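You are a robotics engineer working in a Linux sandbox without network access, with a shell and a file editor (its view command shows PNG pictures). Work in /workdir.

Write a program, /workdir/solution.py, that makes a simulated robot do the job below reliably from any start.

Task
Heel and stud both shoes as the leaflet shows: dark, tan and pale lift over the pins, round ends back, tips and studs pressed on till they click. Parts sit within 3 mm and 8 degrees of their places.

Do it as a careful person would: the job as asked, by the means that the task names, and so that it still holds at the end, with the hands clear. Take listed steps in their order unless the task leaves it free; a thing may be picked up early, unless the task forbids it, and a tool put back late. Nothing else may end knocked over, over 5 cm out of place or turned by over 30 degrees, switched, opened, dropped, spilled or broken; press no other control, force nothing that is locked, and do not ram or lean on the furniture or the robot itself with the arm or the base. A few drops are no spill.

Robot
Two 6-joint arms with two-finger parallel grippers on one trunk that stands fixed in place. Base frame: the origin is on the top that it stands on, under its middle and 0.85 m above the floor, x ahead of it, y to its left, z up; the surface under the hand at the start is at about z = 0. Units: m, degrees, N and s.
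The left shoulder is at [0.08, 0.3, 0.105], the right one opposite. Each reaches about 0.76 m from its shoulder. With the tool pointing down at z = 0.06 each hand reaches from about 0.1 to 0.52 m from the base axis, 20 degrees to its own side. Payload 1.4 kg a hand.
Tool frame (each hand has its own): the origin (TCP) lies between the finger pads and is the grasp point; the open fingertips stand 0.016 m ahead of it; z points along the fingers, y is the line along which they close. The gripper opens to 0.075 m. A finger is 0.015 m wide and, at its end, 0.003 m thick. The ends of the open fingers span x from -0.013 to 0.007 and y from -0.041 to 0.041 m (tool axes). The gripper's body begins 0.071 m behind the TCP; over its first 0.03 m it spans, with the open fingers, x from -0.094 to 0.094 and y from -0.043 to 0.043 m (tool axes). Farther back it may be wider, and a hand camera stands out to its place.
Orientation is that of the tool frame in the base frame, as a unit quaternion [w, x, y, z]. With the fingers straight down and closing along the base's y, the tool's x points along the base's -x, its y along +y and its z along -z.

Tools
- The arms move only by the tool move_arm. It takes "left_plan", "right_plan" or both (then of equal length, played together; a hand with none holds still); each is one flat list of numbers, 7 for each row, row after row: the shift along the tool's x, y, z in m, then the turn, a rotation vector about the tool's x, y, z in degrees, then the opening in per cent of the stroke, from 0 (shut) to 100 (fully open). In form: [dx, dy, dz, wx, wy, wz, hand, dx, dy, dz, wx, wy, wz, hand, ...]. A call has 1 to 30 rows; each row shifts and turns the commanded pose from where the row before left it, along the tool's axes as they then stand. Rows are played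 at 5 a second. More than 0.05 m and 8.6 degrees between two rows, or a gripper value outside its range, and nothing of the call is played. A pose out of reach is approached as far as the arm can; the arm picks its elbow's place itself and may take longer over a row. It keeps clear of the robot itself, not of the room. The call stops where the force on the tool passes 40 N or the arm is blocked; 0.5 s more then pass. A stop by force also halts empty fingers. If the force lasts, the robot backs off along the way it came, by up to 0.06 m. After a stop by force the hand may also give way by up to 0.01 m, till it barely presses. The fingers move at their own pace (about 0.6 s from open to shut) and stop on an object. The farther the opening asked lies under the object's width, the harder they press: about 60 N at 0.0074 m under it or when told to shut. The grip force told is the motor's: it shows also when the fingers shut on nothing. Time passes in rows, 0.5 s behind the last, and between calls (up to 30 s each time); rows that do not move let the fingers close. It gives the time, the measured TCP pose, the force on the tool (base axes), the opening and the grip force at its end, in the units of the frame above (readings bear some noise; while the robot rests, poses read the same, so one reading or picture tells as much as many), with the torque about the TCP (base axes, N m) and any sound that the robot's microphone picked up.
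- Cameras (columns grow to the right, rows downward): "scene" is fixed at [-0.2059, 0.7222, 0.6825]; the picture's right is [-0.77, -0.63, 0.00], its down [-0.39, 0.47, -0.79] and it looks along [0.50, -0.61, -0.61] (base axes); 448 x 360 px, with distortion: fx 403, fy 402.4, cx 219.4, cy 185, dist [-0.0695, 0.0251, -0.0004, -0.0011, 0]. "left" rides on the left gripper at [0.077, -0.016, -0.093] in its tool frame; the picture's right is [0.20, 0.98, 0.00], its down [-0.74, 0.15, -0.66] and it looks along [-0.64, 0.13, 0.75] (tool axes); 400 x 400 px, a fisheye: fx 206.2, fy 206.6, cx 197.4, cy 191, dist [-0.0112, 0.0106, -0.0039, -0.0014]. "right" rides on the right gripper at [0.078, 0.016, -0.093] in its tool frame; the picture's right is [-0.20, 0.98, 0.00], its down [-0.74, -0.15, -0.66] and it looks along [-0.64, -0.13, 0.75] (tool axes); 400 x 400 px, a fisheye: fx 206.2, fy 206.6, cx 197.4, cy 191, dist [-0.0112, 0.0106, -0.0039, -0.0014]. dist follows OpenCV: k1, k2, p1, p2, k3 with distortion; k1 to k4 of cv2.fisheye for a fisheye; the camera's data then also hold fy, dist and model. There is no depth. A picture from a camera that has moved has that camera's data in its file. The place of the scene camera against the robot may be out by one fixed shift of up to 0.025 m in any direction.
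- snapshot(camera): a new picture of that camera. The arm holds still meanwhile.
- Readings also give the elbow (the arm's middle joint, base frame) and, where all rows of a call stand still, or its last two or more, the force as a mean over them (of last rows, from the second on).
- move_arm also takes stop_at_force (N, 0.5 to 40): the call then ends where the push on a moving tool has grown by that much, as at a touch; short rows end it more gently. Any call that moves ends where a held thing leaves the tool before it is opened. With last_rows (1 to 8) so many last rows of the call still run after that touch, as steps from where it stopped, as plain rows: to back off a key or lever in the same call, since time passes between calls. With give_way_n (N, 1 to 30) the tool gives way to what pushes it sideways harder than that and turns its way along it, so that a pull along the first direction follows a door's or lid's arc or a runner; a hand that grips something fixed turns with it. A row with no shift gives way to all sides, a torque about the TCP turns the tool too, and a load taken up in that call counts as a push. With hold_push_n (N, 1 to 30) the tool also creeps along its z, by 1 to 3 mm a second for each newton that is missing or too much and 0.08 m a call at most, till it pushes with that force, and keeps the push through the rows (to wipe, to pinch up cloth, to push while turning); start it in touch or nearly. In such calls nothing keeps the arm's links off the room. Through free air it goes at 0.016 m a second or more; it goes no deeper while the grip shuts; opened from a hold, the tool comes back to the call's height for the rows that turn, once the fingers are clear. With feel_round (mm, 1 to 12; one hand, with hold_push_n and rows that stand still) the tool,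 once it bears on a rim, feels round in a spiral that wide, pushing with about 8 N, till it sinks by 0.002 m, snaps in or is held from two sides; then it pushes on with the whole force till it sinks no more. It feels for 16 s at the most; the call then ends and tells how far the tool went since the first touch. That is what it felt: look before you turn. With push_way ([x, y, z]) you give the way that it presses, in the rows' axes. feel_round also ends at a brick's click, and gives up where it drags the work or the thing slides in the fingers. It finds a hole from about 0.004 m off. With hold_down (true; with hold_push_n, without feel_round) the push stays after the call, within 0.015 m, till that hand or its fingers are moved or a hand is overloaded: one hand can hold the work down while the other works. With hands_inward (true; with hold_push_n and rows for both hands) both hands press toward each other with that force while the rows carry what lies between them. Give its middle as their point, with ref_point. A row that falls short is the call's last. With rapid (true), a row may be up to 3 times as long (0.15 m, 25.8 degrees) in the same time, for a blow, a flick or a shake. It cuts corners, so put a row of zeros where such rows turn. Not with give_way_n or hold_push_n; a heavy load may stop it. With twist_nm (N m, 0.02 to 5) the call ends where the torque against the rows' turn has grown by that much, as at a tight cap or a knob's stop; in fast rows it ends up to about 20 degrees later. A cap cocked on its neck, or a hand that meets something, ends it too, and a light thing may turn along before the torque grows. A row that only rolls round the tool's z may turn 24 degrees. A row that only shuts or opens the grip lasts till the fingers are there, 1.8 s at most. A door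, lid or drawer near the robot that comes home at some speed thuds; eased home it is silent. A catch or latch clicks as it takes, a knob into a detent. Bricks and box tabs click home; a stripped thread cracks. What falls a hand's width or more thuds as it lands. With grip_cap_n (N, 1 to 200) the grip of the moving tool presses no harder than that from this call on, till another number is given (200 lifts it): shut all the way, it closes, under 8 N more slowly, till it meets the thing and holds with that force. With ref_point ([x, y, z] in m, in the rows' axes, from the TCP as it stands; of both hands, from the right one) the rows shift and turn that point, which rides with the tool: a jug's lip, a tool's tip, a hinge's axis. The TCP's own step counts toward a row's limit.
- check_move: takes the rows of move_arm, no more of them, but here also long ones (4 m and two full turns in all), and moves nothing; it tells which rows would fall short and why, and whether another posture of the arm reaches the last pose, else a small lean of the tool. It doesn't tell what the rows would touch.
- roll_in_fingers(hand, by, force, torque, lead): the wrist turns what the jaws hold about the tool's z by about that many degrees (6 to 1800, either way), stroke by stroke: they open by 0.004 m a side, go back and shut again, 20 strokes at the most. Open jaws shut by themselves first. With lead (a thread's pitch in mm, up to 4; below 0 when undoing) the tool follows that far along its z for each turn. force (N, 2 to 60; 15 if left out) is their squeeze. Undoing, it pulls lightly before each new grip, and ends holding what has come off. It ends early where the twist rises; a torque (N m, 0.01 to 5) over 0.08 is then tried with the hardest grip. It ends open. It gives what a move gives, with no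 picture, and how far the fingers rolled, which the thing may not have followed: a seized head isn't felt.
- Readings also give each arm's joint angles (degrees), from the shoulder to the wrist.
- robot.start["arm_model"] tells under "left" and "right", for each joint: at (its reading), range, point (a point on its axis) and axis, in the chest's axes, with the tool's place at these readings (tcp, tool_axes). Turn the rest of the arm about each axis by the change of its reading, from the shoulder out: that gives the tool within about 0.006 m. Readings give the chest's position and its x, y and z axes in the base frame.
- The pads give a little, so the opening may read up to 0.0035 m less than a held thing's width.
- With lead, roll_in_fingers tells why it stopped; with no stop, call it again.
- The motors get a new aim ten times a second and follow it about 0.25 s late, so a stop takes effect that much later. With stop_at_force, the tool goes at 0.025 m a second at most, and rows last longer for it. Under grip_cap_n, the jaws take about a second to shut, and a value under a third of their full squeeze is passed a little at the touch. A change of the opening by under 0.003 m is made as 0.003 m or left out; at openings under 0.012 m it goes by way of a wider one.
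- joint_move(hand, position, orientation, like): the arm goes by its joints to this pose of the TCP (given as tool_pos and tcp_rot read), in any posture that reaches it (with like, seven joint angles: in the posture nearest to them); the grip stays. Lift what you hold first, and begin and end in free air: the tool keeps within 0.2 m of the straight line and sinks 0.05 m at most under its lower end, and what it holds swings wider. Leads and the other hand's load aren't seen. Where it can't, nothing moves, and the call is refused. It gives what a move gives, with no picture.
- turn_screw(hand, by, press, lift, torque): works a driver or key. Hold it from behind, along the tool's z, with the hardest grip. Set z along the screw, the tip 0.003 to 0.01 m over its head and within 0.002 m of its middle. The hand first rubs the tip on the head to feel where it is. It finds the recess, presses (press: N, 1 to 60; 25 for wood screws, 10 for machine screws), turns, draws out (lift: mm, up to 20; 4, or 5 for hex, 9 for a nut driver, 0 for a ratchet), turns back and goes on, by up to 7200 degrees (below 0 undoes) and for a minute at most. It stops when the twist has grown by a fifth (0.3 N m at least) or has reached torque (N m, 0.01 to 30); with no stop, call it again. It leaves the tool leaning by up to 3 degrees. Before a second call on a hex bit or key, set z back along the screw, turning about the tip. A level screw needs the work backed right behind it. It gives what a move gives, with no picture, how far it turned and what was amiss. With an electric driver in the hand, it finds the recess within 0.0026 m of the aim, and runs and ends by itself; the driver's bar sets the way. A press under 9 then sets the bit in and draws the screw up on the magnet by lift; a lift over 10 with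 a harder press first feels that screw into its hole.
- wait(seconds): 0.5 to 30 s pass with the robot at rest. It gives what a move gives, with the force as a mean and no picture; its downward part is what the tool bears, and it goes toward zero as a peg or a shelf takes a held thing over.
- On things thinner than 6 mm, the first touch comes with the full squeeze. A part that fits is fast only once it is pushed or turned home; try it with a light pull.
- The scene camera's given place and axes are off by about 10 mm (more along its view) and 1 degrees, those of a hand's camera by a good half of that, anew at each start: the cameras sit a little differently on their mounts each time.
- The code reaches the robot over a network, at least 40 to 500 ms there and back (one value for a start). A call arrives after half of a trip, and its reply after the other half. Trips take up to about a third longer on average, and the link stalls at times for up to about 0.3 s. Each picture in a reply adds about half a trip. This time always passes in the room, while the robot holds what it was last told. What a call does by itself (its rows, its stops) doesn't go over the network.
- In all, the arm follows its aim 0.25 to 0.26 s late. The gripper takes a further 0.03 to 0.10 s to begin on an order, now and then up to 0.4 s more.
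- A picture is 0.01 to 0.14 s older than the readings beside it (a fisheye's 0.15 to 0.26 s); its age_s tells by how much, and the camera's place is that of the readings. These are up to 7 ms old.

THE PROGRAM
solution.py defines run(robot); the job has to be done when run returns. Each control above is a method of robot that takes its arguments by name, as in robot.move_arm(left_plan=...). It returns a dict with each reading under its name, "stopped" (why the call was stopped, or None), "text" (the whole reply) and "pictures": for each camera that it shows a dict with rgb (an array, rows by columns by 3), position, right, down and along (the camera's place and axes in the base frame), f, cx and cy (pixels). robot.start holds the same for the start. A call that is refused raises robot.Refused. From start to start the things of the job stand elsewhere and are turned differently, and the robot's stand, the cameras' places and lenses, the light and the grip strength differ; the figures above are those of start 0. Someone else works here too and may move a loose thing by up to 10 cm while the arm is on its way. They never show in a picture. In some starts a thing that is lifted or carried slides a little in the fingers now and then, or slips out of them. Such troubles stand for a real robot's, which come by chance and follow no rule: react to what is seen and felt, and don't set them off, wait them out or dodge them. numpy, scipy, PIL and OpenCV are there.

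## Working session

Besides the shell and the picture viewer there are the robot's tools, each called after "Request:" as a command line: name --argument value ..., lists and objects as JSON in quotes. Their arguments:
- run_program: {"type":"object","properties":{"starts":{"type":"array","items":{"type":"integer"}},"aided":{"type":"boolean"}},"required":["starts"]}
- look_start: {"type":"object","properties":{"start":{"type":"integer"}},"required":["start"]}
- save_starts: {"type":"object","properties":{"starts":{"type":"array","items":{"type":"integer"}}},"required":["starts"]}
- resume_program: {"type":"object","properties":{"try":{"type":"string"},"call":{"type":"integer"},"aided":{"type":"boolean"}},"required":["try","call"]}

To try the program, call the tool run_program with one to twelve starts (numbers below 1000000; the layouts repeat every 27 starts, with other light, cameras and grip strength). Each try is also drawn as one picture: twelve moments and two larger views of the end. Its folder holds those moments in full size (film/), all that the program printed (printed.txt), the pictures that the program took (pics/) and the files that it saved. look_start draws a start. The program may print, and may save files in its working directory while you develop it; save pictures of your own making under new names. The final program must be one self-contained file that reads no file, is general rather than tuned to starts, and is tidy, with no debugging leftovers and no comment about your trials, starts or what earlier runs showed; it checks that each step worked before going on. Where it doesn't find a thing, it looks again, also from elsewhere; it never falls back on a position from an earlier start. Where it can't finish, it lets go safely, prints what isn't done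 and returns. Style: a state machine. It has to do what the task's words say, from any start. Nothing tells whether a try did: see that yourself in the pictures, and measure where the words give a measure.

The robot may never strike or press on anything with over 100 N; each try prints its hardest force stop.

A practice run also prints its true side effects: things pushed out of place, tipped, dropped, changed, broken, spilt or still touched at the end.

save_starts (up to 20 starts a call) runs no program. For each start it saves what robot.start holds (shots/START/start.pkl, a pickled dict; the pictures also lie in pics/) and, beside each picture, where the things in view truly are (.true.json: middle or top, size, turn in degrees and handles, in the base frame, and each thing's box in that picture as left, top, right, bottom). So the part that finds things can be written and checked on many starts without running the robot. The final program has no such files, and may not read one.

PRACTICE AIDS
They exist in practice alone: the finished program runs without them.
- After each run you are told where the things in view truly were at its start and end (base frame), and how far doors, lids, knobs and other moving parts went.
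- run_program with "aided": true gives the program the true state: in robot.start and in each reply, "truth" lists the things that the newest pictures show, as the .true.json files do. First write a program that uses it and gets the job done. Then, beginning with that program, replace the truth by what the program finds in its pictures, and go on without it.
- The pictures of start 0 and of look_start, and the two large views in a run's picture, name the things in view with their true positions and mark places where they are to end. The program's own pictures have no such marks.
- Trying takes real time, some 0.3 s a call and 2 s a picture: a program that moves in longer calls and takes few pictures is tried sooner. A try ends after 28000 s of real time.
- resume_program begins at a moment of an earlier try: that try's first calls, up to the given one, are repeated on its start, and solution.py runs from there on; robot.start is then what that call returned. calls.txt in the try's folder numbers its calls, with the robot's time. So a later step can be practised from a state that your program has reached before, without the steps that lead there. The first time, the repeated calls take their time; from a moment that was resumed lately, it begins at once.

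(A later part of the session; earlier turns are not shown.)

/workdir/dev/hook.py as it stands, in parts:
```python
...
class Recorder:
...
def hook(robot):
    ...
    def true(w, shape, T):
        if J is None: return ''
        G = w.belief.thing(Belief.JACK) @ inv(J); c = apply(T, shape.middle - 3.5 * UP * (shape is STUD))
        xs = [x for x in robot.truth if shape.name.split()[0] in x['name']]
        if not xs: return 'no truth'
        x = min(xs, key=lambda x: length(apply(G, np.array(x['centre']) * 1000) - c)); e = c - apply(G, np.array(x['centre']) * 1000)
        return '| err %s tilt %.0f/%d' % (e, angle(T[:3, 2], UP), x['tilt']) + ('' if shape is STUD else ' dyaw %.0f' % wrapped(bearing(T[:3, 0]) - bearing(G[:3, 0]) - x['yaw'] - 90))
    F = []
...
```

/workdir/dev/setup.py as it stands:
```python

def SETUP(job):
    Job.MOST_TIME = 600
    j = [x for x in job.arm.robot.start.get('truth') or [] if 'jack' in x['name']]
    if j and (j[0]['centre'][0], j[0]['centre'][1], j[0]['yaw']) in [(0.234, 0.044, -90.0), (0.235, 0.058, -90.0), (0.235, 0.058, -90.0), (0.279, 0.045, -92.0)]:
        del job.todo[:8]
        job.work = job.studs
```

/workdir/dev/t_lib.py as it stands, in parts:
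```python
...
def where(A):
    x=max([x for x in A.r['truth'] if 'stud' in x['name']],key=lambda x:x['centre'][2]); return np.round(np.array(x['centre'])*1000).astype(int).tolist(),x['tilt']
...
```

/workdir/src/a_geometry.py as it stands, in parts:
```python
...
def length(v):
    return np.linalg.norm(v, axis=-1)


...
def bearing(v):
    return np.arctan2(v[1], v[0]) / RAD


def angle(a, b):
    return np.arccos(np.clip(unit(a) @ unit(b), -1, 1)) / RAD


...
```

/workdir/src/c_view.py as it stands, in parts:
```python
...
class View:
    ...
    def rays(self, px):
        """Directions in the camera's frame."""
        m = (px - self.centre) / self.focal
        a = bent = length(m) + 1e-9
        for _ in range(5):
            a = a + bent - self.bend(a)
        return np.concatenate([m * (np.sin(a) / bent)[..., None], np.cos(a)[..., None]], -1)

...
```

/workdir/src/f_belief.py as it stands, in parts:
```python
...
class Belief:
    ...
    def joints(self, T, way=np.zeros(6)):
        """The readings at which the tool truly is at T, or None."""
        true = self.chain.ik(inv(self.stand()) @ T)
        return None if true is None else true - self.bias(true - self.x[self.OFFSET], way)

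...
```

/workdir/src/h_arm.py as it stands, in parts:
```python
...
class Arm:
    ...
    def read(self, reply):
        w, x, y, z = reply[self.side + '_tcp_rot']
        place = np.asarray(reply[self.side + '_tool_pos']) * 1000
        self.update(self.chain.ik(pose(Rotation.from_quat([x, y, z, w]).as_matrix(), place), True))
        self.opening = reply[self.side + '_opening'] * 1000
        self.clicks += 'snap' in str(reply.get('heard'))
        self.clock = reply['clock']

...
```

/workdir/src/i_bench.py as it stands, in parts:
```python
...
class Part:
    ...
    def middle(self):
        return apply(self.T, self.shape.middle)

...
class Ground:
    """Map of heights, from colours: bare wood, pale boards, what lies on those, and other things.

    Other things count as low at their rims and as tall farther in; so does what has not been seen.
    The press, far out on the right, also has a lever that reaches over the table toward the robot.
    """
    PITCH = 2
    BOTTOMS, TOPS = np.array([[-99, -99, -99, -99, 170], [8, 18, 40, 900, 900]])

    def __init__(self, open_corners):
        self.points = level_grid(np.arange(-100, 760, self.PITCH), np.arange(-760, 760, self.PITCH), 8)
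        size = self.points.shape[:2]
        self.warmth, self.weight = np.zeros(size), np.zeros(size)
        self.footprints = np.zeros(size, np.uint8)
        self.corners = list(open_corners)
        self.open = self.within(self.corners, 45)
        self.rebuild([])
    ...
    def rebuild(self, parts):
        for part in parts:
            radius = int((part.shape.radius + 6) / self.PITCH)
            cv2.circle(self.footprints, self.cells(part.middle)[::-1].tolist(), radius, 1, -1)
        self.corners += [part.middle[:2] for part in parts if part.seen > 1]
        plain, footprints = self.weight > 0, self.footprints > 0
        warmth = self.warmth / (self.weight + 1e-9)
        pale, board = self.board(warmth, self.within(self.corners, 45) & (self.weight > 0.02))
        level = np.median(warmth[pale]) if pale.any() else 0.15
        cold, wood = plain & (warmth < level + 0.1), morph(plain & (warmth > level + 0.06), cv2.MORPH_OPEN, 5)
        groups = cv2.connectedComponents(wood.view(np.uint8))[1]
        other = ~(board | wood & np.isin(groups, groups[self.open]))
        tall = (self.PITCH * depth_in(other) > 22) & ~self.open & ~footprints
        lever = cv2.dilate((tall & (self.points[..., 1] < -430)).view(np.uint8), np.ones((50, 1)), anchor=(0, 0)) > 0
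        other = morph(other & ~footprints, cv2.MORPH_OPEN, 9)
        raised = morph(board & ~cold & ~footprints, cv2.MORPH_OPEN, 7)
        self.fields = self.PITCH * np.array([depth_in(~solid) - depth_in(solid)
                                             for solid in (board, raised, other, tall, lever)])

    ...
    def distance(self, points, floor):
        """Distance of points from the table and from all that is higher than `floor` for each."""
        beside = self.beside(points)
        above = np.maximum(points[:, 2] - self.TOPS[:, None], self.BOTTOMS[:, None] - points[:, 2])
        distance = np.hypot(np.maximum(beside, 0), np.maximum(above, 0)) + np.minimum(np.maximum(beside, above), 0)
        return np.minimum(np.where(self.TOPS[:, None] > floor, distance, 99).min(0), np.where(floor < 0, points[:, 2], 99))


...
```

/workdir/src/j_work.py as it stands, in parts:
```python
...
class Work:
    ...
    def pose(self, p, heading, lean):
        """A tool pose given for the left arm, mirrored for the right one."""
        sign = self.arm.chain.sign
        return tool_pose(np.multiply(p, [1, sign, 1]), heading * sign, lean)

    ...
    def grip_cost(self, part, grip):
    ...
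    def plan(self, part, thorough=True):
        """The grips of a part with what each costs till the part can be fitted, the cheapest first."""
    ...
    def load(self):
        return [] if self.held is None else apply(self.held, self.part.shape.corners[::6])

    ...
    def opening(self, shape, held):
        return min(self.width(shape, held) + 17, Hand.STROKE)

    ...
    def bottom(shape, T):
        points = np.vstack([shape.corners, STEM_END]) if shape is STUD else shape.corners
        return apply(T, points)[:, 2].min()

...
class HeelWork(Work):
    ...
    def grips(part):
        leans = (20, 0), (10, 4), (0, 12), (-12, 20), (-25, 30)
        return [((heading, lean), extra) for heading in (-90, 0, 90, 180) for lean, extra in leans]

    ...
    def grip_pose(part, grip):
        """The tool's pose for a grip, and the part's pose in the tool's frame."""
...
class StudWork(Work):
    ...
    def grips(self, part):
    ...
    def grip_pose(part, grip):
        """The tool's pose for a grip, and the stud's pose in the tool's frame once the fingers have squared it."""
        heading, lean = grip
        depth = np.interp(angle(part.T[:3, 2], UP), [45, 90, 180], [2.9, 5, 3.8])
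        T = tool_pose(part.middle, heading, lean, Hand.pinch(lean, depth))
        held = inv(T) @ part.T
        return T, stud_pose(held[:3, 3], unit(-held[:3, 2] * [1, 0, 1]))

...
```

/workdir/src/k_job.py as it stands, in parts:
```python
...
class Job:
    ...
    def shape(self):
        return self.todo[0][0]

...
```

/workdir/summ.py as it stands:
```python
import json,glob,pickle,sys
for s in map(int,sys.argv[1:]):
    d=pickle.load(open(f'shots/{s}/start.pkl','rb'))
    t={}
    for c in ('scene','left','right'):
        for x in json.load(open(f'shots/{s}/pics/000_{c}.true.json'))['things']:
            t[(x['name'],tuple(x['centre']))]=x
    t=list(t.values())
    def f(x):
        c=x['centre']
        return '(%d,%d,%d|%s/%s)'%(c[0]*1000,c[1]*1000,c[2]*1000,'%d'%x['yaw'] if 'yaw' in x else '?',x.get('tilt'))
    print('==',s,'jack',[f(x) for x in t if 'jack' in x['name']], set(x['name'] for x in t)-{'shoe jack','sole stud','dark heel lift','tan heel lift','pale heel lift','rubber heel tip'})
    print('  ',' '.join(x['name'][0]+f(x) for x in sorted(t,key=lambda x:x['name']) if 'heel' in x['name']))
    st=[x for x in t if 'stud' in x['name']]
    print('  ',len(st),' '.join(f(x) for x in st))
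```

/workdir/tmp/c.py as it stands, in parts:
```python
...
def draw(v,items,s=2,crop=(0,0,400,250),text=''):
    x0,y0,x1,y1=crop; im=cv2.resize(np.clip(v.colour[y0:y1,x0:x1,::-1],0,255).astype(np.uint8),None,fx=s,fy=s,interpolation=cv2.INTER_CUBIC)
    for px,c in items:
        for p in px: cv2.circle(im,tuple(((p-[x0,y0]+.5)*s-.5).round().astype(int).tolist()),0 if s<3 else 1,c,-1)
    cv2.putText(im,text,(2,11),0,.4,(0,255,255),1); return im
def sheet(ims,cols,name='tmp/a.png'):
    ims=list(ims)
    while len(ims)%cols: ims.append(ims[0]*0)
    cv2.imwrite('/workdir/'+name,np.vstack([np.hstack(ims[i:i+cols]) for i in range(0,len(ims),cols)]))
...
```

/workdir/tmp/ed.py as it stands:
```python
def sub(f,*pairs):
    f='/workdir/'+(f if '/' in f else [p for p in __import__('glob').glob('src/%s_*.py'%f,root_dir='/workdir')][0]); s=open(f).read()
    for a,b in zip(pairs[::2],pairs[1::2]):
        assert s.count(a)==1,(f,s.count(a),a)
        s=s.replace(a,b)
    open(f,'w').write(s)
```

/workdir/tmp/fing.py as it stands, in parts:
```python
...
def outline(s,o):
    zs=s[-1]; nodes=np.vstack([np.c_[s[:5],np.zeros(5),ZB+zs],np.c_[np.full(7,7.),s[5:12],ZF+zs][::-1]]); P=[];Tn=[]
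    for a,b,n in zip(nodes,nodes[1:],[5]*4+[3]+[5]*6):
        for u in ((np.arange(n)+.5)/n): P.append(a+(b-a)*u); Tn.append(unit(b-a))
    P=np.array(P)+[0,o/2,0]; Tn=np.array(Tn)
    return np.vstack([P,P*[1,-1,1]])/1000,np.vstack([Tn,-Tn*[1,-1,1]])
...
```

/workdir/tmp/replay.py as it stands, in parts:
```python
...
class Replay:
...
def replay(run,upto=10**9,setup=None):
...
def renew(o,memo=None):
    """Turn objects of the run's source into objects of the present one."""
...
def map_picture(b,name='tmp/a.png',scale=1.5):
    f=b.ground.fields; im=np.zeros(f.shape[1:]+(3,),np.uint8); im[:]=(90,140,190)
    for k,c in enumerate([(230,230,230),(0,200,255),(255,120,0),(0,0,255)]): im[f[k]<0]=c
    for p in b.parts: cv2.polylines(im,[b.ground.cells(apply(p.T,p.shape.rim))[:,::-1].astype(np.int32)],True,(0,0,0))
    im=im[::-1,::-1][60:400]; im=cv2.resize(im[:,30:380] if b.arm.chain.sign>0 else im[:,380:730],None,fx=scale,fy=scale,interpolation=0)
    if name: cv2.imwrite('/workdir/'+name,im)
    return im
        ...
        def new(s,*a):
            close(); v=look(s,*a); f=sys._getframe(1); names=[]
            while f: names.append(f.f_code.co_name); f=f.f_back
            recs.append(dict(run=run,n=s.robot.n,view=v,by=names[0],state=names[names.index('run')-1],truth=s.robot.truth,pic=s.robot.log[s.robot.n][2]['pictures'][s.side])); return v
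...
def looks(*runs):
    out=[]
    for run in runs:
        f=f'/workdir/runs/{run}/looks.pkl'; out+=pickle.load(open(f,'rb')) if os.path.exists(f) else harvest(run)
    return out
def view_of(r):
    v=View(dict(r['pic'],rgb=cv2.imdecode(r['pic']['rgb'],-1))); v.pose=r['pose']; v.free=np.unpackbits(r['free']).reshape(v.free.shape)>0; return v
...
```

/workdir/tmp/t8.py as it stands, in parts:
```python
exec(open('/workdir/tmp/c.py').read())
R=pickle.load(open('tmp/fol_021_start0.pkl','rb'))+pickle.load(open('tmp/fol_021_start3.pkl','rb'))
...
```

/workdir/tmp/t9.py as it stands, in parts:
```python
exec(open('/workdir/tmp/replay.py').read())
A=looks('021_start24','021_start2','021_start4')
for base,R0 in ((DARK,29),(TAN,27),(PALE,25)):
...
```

```bash
cd /workdir/tmp && python3 - <<'E'
from ed import sub
sub('j','''        if new.outline.toward[2] > 0.7:''','''        if new.outline.toward[2] > 0.7 and old is not self.tracked:''')
E
cd ..; cat > tmp/t10.py <<'E'
exec(open('/workdir/tmp/replay.py').read())
job=replay('021_start4',61); w=renew(job.work); b=w.bench; b.bumps=[]; b.ground.rebuild(b.parts)
for p in b.parts: p.bad_grips=[]
for p in b.parts:
    print(p.shape.name,p.middle,'yaw %.0f'%bearing(p.T[:3,0]),p.seen,[('%.0f'%c,g) for c,g in w.plan(p)[:4]])
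    if p.shape is DARK:
        for g,e in w.grips(p):
            T,h=w.grip_pose(p,g); q=w.belief.joints(T); print(g,'%.0f'%w.grip_cost(p,g)[0],q if q is None else q.round(0))
map_picture(b)
E
python3 tmp/t10.py
```

```text
dark lift [174.47 344.4   12.81] yaw -103 1 [('76', (90, -25)), ('274', (180, 20)), ('385', (180, 10))]
(-90, 20) inf [-17. -28. 147.  74.  98. 149.]
(-90, 10) inf [-27. -39. 152.  71.  93. 139.]
(-90, 0) inf [-42. -49. 157.  69.  85. 124.]
(-90, -12) 8418 [-67. -53. 162.  69.  72.  99.]
(-90, -25) 26149 [-94. -42. 165.  67.  59.  69.]
(0, 20) inf [ -27.  -31.  149.   72.   71. -134.]
(0, 10) inf [ -13.  -41.  153.   68.   79. -118.]
(0, 0) 1051 [  5. -45. 156.  65.  90. -99.]
(0, -12) 940 [ 27. -42. 158.  63. 104. -77.]
(0, -25) 1025 [ 44. -28. 159.  61. 115. -57.]
(90, 20) 2916 [-29. -50. 156.  55.  73. -41.]
(90, 10) 2083 [-19. -39. 152.  54.  82. -32.]
(90, 0) 1592 [-12. -27. 148.  55.  88. -26.]
(90, -12) 721 [ -7. -13. 141.  59.  93. -21.]
(90, -25) 9 [ -4.   1. 134.  65.  96. -17.]
(180, 20) 239 [-10. -47. 155.  60. 107.  64.]
(180, 10) 347 [-25. -40. 153.  57.  95.  50.]
(180, 0) 1486 [-35. -30. 150.  57.  86.  40.]
(180, -12) 946 [-43. -17. 145.  59.  78.  31.]
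(180, -25) 971 [-48.  -2. 140.  63.  73.  24.]
pale lift [222.97 265.3    8.37] yaw 3 3 [('26', (-90, 20))]
tan lift [310.58 366.43  15.52] yaw 0 3 [('7', (-90, 20)), ('10', (-90, 10))]
pale lift [406.   343.11  13.98] yaw 84 3 []
tip [357.34 462.85  10.92] yaw -0 3 [('32', (0, 20)), ('36', (0, 10)), ('39', (90, 20)), ('41', (90, 10))]
tan lift [396.05 270.5   13.41] yaw 0 3 [('115', (0, 20)), ('396', (-90, 0))]
```

```bash
cd /workdir && cat >> tmp/t10.py <<'E'
for p in b.parts:
    if p.middle[0]>390:
        for g in [(h,20) for h in(-90,0,90,180)]:
            T,h=w.grip_pose(p,g); print(p.shape.name,g); why(b,T,w.opening(p.shape,h),p,w.bottom(p.shape,p.T)+6)
E
python3 tmp/t10.py | tail -n +27; python3 summ.py 4 | head -30
```

```text
pale lift (-90, 20)
  q [ -6.18  20.71 102.26  47.84  87.1  -12.65] cost 1198
  extra 2 -34.0
  ball [-98.  43. -62.] at [491.49 376.85 109.41] gap -30.0 things 138.6 beside [ 54.   291.76 -40.   -18.   808.  ]
  ball [-98.   0. -62.] at [487.27 334.06 108.95] gap -26.0 things 116.7 beside [ 50.   302.58 -36.   -14.   766.  ]
pale lift (0, 20)
  q [ -3.55  28.46  91.45  67.64 110.76  79.38] cost 2738
  extra 2 -52.0
  ball [-70.  -60.5 -60. ] at [483.39 381.29  99.1 ] gap -22.0 things 130.9 beside [ 46.   282.42 -32.   -10.   814.  ]
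  ball [-35.  -60.5 -60. ] at [478.48 348.86  86.89] gap -16.0 things 101.8 beside [ 40.   287.85 -26.    -4.   780.  ]
pale lift (90, 20)
  q [ -5.11  40.03  75.5   95.13  94.55 169.89] cost inf
  ball [  85.  -18. -103.] at [536.01 347.67  78.07] gap -90.0 things 136.9 beside [ 98.   342.16 -84.   -62.   780.  ]
  extra 2 -72.0
  extra 0 -55.0
pale lift (180, 20)
  q [  -9.01   32.45   85.58   77.73   72.1  -105.95] cost 2952
  extra 2 -54.0
  extra 0 -19.0
  ball [  7.   60.5 -60. ] at [478.59 370.72  72.91] gap -16.0 things 106.6 beside [ 40.   280.18 -26.    -4.   802.  ]
tan lift (-90, 20)
  q [  1.96  19.64 103.76  58.65  68.59 -88.66] cost 262
  extra 2 -16.0
tan lift (0, 20)
  q [  5.26  12.67 113.86  36.07  90.61   4.21] cost 41
  ball [-98.  43. -62.] at [469.05 313.73 119.04] gap -6.0 things 111.4 beside [ 32.   295.19 -18.     6.   746.  ]
  ball [-98.   0. -62.] at [469.19 270.74 119.04] gap -6.0 things 119.7 beside [ 32.   317.87 -18.     6.   702.  ]
  ball [-98. -43. -62.] at [469.32 227.74 119.04] gap -4.0 things 132.6 beside [ 32.   343.41 -16.     8.   660.  ]
tan lift (90, 20)
  q [  8.11  21.34 101.42  63.13 108.66  97.87] cost 263
  extra 2 -16.0
tan lift (180, 20)
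  q [   4.71   30.73   88.68   83.52   87.04 -176.38] cost inf
  ball [  85.  -18. -103.] at [520.24 288.9   94.98] gap -72.0 things 124.1 beside [ 82.   351.55 -66.03 -44.05 720.  ]
  extra 2 -42.0
  ball [  45.   -8. -105.] at [483.36 278.78 110.54] gap -28.9 things 115.5 beside [ 46.   325.21 -30.27  -8.94 710.  ]
== 4 jack ['(231,53,70|-91/0)'] set()
   d(175,343,11|165/10) d(310,268,13|-90/0) p(402,340,13|-5/0) p(228,268,13|-90/0) r(190,462,13|92/0) r(357,458,13|-90/0) t(311,363,13|-90/0) t(394,268,13|-90/0)
   7 (152,-229,8|28/180) (183,-293,16|20/0) (358,-199,8|-30/0) (277,-152,9|-177/90) (169,-157,8|-168/0) (313,-252,15|-12/41) (257,-303,17|-94/90)
```

View /workdir/tmp/a.png

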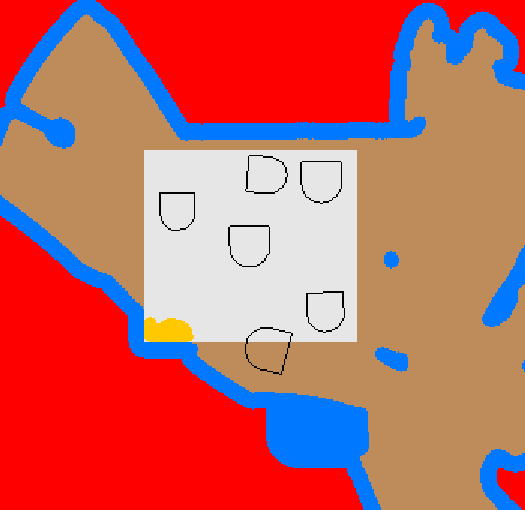

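```bash
cd /workdir && cat > tmp/t5.py <<'E'
exec(open('/workdir/tmp/replay.py').read())
L=[r for r in looks('021_start4') if r['state']=='survey'][:3]
ims=[cv2.resize(draw(view_of(r),[],1,(0,0,400,400),str(r['n'])),(360,360)) for r in L[1:]]
ims.append(cv2.imread('/workdir/shots/4/pics/000_scene.png')[:,:360])
sheet(ims,3)
E
python3 tmp/t5.py
```

```text
(no output)
```

View /workdir/tmp/a.png

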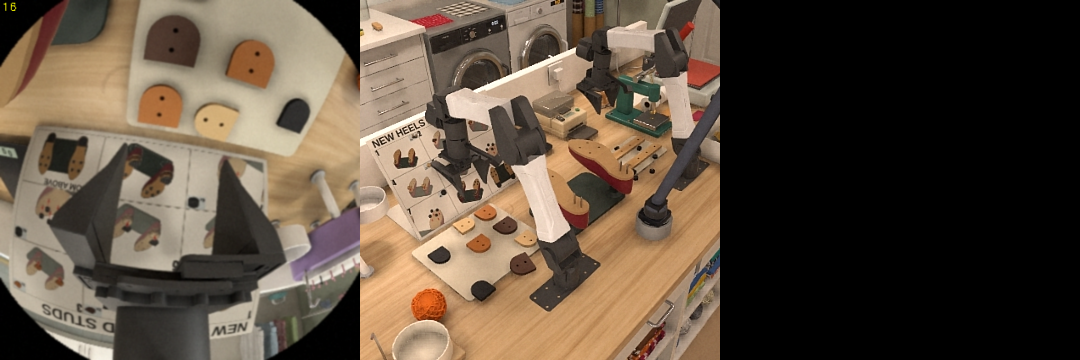

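```bash
cd /workdir && cat > tmp/t5.py <<'E'
exec(open('/workdir/tmp/replay.py').read())
import collections
C=collections.Counter()
for n in range(27):
    for cam in('scene','left','right'):
        for x in json.load(open(f'/workdir/shots/{n}/pics/000_{cam}.true.json'))['things']: C[x['name']]+=1
print(C)
L=[r for r in looks('021_start4') if r['state'] in('survey','search')][:16]
sift=cv2.SIFT_create(); F=[]
for r in L:
    v=view_of(r); k,d=sift.detectAndCompute(cv2.resize(v.grey,None,fx=2,fy=2).astype(np.uint8),None)
    px=np.array([p.pt for p in k])/2-.25; F.append((v,px,d))
P=[]
for i in range(len(F)):
  for j in range(i):
    (a,pa,da),(b,pb,db)=F[i],F[j]
    if length(a.pose[:3,3]-b.pose[:3,3])<70: continue
    for m,m2 in cv2.BFMatcher().knnMatch(da,db,2):
        if m.distance>.7*m2.distance: continue
        ra=a.pose[:3,:3]@a.rays(pa[m.queryIdx]); rb=b.pose[:3,:3]@b.rays(pb[m.trainIdx])
        if angle(ra,rb)<10: continue
        t=np.linalg.lstsq(np.c_[ra,-rb],b.pose[:3,3]-a.pose[:3,3],rcond=None)[0]; A=a.pose[:3,3]+t[0]*ra; B=b.pose[:3,3]+t[1]*rb
        if t.min()>150 and length(A-B)<4: P.append((A+B)/2)
P=np.array(P); P=P[(P[:,0]>440)&(P[:,0]<750)&(P[:,1]>170)&(P[:,1]<430)&(P[:,2]>5)]
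for z in range(0,300,30):
    m=(P[:,2]>z)&(P[:,2]<z+30)
    if m.sum(): print(z,m.sum(),np.median(P[m],0))
E
python3 tmp/t5.py
```

```text
Counter({'sole stud': 552, 'tan heel lift': 162, 'rubber heel tip': 162, 'pale heel lift': 159, 'dark heel lift': 153, 'shoe jack': 81, 'label printer print button': 18, 'shoe leaflet': 6, 'heel board': 3})
0 66 [458.4  381.84  16.67]
30 241 [477.71 384.55  46.41]
60 83 [493.63 189.54  72.56]
90 30 [516.6  232.77 109.26]
120 40 [527.27 293.62 127.05]
150 23 [536.78 211.24 157.4 ]
180 70 [564.64 367.36 198.12]
210 123 [582.64 335.85 231.65]
240 545 [593.52 320.02 253.48]
```

```bash
cd /workdir && cat > tmp/t5.py <<'E'
exec(open('/workdir/tmp/c.py').read())
ims=[]
for n in range(27):
    im=cv2.resize(cv2.imread(f'/workdir/shots/{n}/pics/000_left.png')[60:300],(200,120),interpolation=cv2.INTER_AREA); cv2.putText(im,str(n),(2,12),0,.45,(0,255,255),1); ims.append(im)
sheet(ims,6)
E
python3 tmp/t5.py
```

```text
(no output)
```

View /workdir/tmp/a.png

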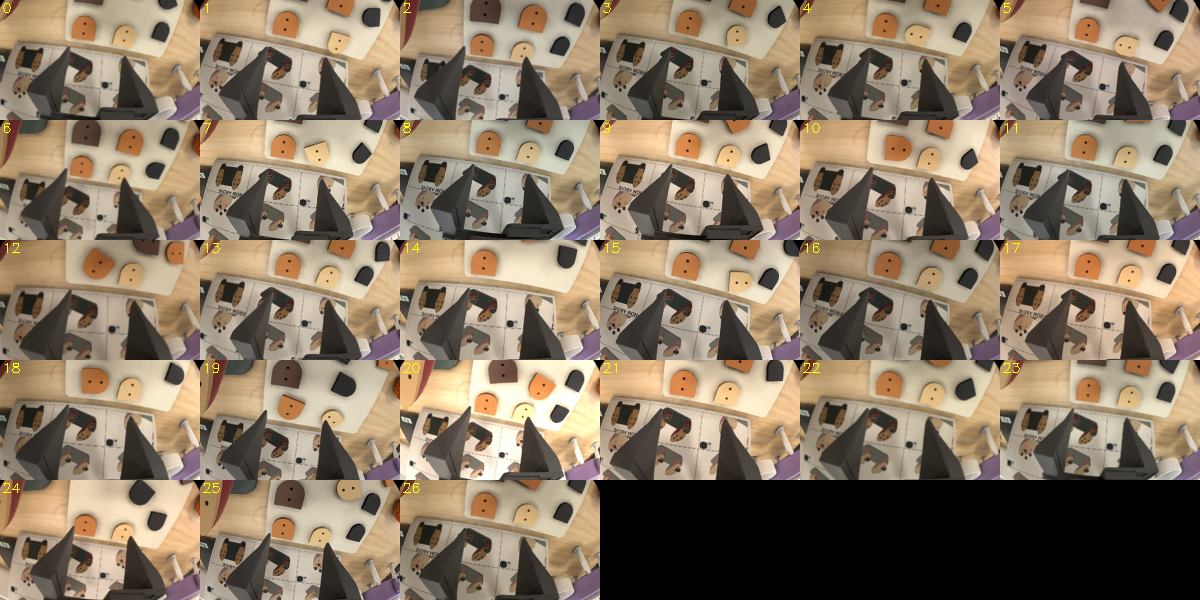

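```bash
cd /workdir/tmp && python3 - <<'E'
from ed import sub
sub('i','''    The press, far out on the right, also has a lever that reaches over the table toward the robot.
    """
    PITCH = 2
    BOTTOMS, TOPS = np.array([[-99, -99, -99, -99, 170], [8, 18, 40, 900, 900]])
''','''    The leaflet, ahead on the left, leans back.  The press, far out on the right, has a lever that
    reaches over the table toward the robot.
    """
    PITCH = 2
    BOTTOMS, TOPS, SLOPES = np.array([[-99, 8, 0], [-99, 18, 0], [-99, 40, 0], [-99, 900, 0], [-99, 900, 0.45],
                                      [170, 900, 0]]).T[..., None]
''','''        lever = cv2.dilate((tall & (self.points[..., 1] < -430)).view(np.uint8), np.ones((50, 1)), anchor=(0, 0)) > 0
''','''        x, y = self.points[..., 0], self.points[..., 1]
        leaflet = tall & (x > 420) & (y > 60) & (y < 520)
        lever = cv2.dilate((tall & (y < -430)).view(np.uint8), np.ones((50, 1)), anchor=(0, 0)) > 0
''','(board, raised, other, tall, lever)','(board, raised, other, tall & ~leaflet, leaflet, lever)',
'''        beside = self.beside(points)
        above = np.maximum(points[:, 2] - self.TOPS[:, None], self.BOTTOMS[:, None] - points[:, 2])
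''','''        z = points[:, 2]
        beside = self.beside(points) + self.SLOPES * np.maximum(z - 40, 0)
        above = np.maximum(z - self.TOPS, self.BOTTOMS - z)
''','np.where(self.TOPS[:, None] > floor, distance, 99).min(0), np.where(floor < 0, points[:, 2], 99))','np.where(self.TOPS > floor, distance, 99).min(0), np.where(floor < 0, z, 99))')
sub('tmp/replay.py','(255,120,0),(0,0,255)]): im[f[k]<0]=c','(255,120,0),(0,0,255),(200,0,200)]): im[f[k]<0]=c\n    im[(f[5]<0)&(f[5]>-5)]=(0,255,0)')
E
cd ..; python3 tmp/t10.py | grep "^[a-z]* lift \[\|^tip"; grep -h stock runs/021_start24/verbose.txt | head -14 | cut -c1-190;  grep -h stock runs/021_start2/verbose.txt | head -10 | cut -c1-190; python3 summ.py 24 2 | grep -v "^   [0-9]"
```

```text
dark lift [174.47 344.4   12.81] yaw -103 1 [('76', (90, -25)), ('274', (180, 20)), ('385', (180, 10))]
pale lift [222.97 265.3    8.37] yaw 3 3 [('26', (-90, 20))]
tan lift [310.58 366.43  15.52] yaw 0 3 [('7', (-90, 20)), ('10', (-90, 10))]
pale lift [406.   343.11  13.98] yaw 84 3 [('0', (-90, 20))]
tip [357.34 462.85  10.92] yaw -0 3 [('32', (0, 20)), ('36', (0, 10)), ('38', (90, 20)), ('41', (90, 10))]
tan lift [396.05 270.5   13.41] yaw 0 3 [('4', (-90, 20)), ('8', (-90, 10))]
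   stock #13 ta(183,248|-72)x1 da(232,375|-103)x1 pa(278,278|1)x1 da(234,473|43)x1 ti(342,379|161)x1
   stock #16 ta(183,248|-72)x2 da(232,375|-102)x2 pa(281,280|-1)x2 da(234,473|43)x2 ti(342,379|161)x2
   stock #20 ta(183,248|-72)x2 da(232,368|-102)x3 pa(281,280|-1)x2 da(235,469|43)x3 ti(343,373|161)x3
   stock #43 ta(183,248|-72)x2 pa(281,280|-1)x2 da(235,469|42)x3 ti(342,372|161)x3 da(262,377|-173)x3 ti(396,445|-172)x1
   stock #75 ta(183,248|-72)x2 pa(277,277|0)x3 da(235,469|42)x3 ti(343,378|162)x3 ti(396,445|-172)x2 ta(445,276|-0)x1 pa(449,375|5)x1
   stock #78 ta(184,247|-72)x3 pa(279,277|-0)x3 da(235,469|42)x3 ti(343,378|162)x3 ti(396,445|-172)x2 ta(445,276|-0)x1 pa(449,375|5)x1
   stock #81 ta(183,245|-73)x3 pa(281,271|1)x3 da(235,468|42)x3 ti(343,378|162)x3 ti(396,445|-172)x3 ta(445,276|-0)x1 pa(449,375|5)x1
   stock #85 ta(183,245|-73)x3 pa(281,271|1)x3 da(237,471|42)x3 ti(343,378|162)x3 ti(396,445|-172)x3 ta(445,276|-0)x1 pa(449,375|5)x1
   stock #108 ta(185,246|-72)x3 pa(281,274|-2)x3 ti(343,378|162)x3 ti(396,445|-172)x3 ta(445,276|-0)x1 pa(449,375|5)x1 pa(277,276|0)x1
   stock #131 pa(278,278|-1)x3 ti(342,375|162)x3 ti(396,445|-172)x3 ta(445,276|-0)x1 pa(446,371|1)x2 pa(278,275|-0)x2 ta(359,289|28)x3
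   stock #158 pa(278,278|-1)x3 ti(342,375|162)x3 ti(393,446|-172)x3 ta(444,276|0)x2 pa(446,371|-2)x3 pa(278,275|-0)x2
   stock #177 pa(278,271|-0)x3 ti(342,375|162)x3 ti(393,446|-172)x3 pa(446,371|0)x3 pa(278,271|-0)x3 ta(380,289|29)x3 pa(279,277|0)x1
   stock #206 pa(278,271|-0)x3 ti(342,375|162)x3 ti(393,446|-172)x3 pa(446,371|0)x3 pa(279,275|0)x3 pa(279,277|0)x1
   stock #227 pa(278,271|-0)x2 ti(342,375|162)x3 ti(393,446|-172)x3 pa(446,371|0)x3 pa(279,275|0)x2
   stock #13 pa(276,277|1)x1 ta(356,373|1)x1 ti(406,474|1)x1 ti(312,470|1)x1 da(167,378|-61)x1
   stock #16 pa(276,277|1)x1 ta(356,368|1)x2 ti(406,474|1)x2 ti(312,470|1)x2 da(167,378|-61)x1 da(356,273|1)x1 ta(442,274|1)x1 pa(449,375|0)x1
   stock #20 pa(276,277|1)x1 ta(356,370|1)x3 ti(406,474|1)x3 ti(311,466|1)x3 da(167,378|-61)x1 da(356,274|1)x2 ta(443,275|1)x2 pa(449,375|0)x1
   stock #39 pa(267,285|-4)x2 ta(358,369|1)x3 ti(406,474|1)x3 ti(313,465|1)x3 da(167,378|-61)x1 ta(443,275|1)x2 pa(449,375|0)x1 da(278,359|75)x3
   stock #72 pa(267,285|-4)x2 ta(358,370|0)x3 ti(406,474|1)x3 ti(313,465|1)x3 da(167,378|-61)x1 ta(443,275|0)x3 pa(449,375|0)x2 pa(444,371|-7)x1
   stock #75 pa(275,275|1)x3 ta(358,370|0)x3 ti(406,474|1)x3 ti(313,465|1)x3 da(169,378|-61)x2 ta(443,275|0)x3 pa(449,375|0)x2 pa(444,371|-7)x1
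   stock #78 pa(281,271|1)x3 ta(358,370|0)x3 ti(406,474|1)x3 ti(313,465|1)x3 da(172,378|-62)x3 ta(443,275|0)x3 pa(449,375|0)x2 pa(444,371|-7)x1
   stock #82 pa(281,271|1)x3 ta(358,370|0)x3 ti(406,474|1)x3 ti(314,464|0)x3 da(170,379|-62)x3 ta(443,275|0)x3 pa(449,375|0)x2 pa(444,371|-7)x1
   stock #103 pa(276,271|1)x3 ta(357,369|0)x3 ti(405,465|1)x3 ti(313,464|0)x3 ta(443,275|0)x3 pa(449,375|0)x2 pa(444,371|-7)x1 da(279,380|65)x3
   stock #130 pa(276,271|1)x3 ta(357,368|0)x3 ti(405,465|1)x3 ti(313,464|0)x3 ta(443,275|0)x3 pa(439,373|1)x3 pa(443,369|2)x2
== 24 jack ['(283,45,70|-88/0)'] set()
   d(233,364,13|167/13) d(236,463,13|-47/0) p(445,363,13|-90/0) p(277,268,13|-90/0) r(394,438,13|98/0) r(342,368,13|72/0) t(185,239,5|-162/0) t(444,268,13|-90/0)
== 2 jack ['(278,57,70|-87/0)'] set()
   d(174,373,5|-152/0) d(360,268,13|-90/0) p(446,363,13|-90/0) p(278,268,13|-90/0) r(317,458,13|-90/0) r(407,458,13|-90/0) t(361,363,13|-90/0) t(445,268,13|-90/0)
```

```bash
cd /workdir && ls && wc -l src/* && cat build.sh mode.sh && ls tmp | head -80
```

```text
__pycache__
build.sh
dev
last.sh
lg.sh
mk.sh
mode.sh
pics
runs
seq.py
sheet.py
shots
solution.py
src
start0
summ.py
tmp
up.py
   98 src/a_geometry.py
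  100 src/b_chain.py
  144 src/c_view.py
  159 src/d_shapes.py
  105 src/e_align.py
  107 src/f_belief.py
  205 src/g_find.py
  182 src/h_arm.py
  202 src/i_bench.py
  480 src/j_work.py
  337 src/k_job.py
 2119 total
#!/bin/bash
# ./build.sh            -> clean solution.py ; ./build.sh dev/hook.py [more] -> practice build
cd /workdir; cat src/*.py "$@" > solution.py; python3 -m py_compile solution.py
#!/bin/bash
# mode.sh MOST_TIME layout...  : practice build; the named layouts skip to the studs
python3 - "$@" <<'P'
import sys,json
keys=[]
for n in sys.argv[2:]:
    t=json.load(open(f'/workdir/shots/{int(n)%27}/pics/000_scene.true.json'))['things']
    j=[x for x in t if 'jack' in x['name']][0]; keys.append((j['centre'][0],j['centre'][1],j['yaw']))
open('/workdir/dev/setup.py','w').write(f'''
def SETUP(job):
    Job.MOST_TIME = {sys.argv[1]}
    j = [x for x in job.arm.robot.start.get('truth') or [] if 'jack' in x['name']]
    if j and (j[0]['centre'][0], j[0]['centre'][1], j[0]['yaw']) in {keys}:
        del job.todo[:8]
        job.work = job.studs
''')
P
/workdir/build.sh dev/hook.py dev/setup.py
a.png
b.png
ba.pkl
ba2.py
ba3.py
ba4.py
ba_0.pkl
ba_13.pkl
c.py
common.py
dry.py
e.py
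e1.py
e2.py
ed.py
est_021_start0.pkl
est_021_start3.pkl
fing.py
fol_021_start0.pkl
fol_021_start3.pkl
h.py
held.pkl
k0.py
log.pkl
o13
ortho.py
pnp_0.pkl
pnp_13.pkl
replay.py
sc.py
sc2.py
scF.npy
seam.py
sights.pkl
stiff.py
t.py
t1.py
t10.py
t2.py
t3.py
t4.py
t5.py
t6.py
t7.py
t8.py
t9.py
t_ekf.py
t_find.py
t_map.py
v1.py
v2.py
v3.py
v4.py
v5.py
v6.py
v7.py
verbose.txt
```

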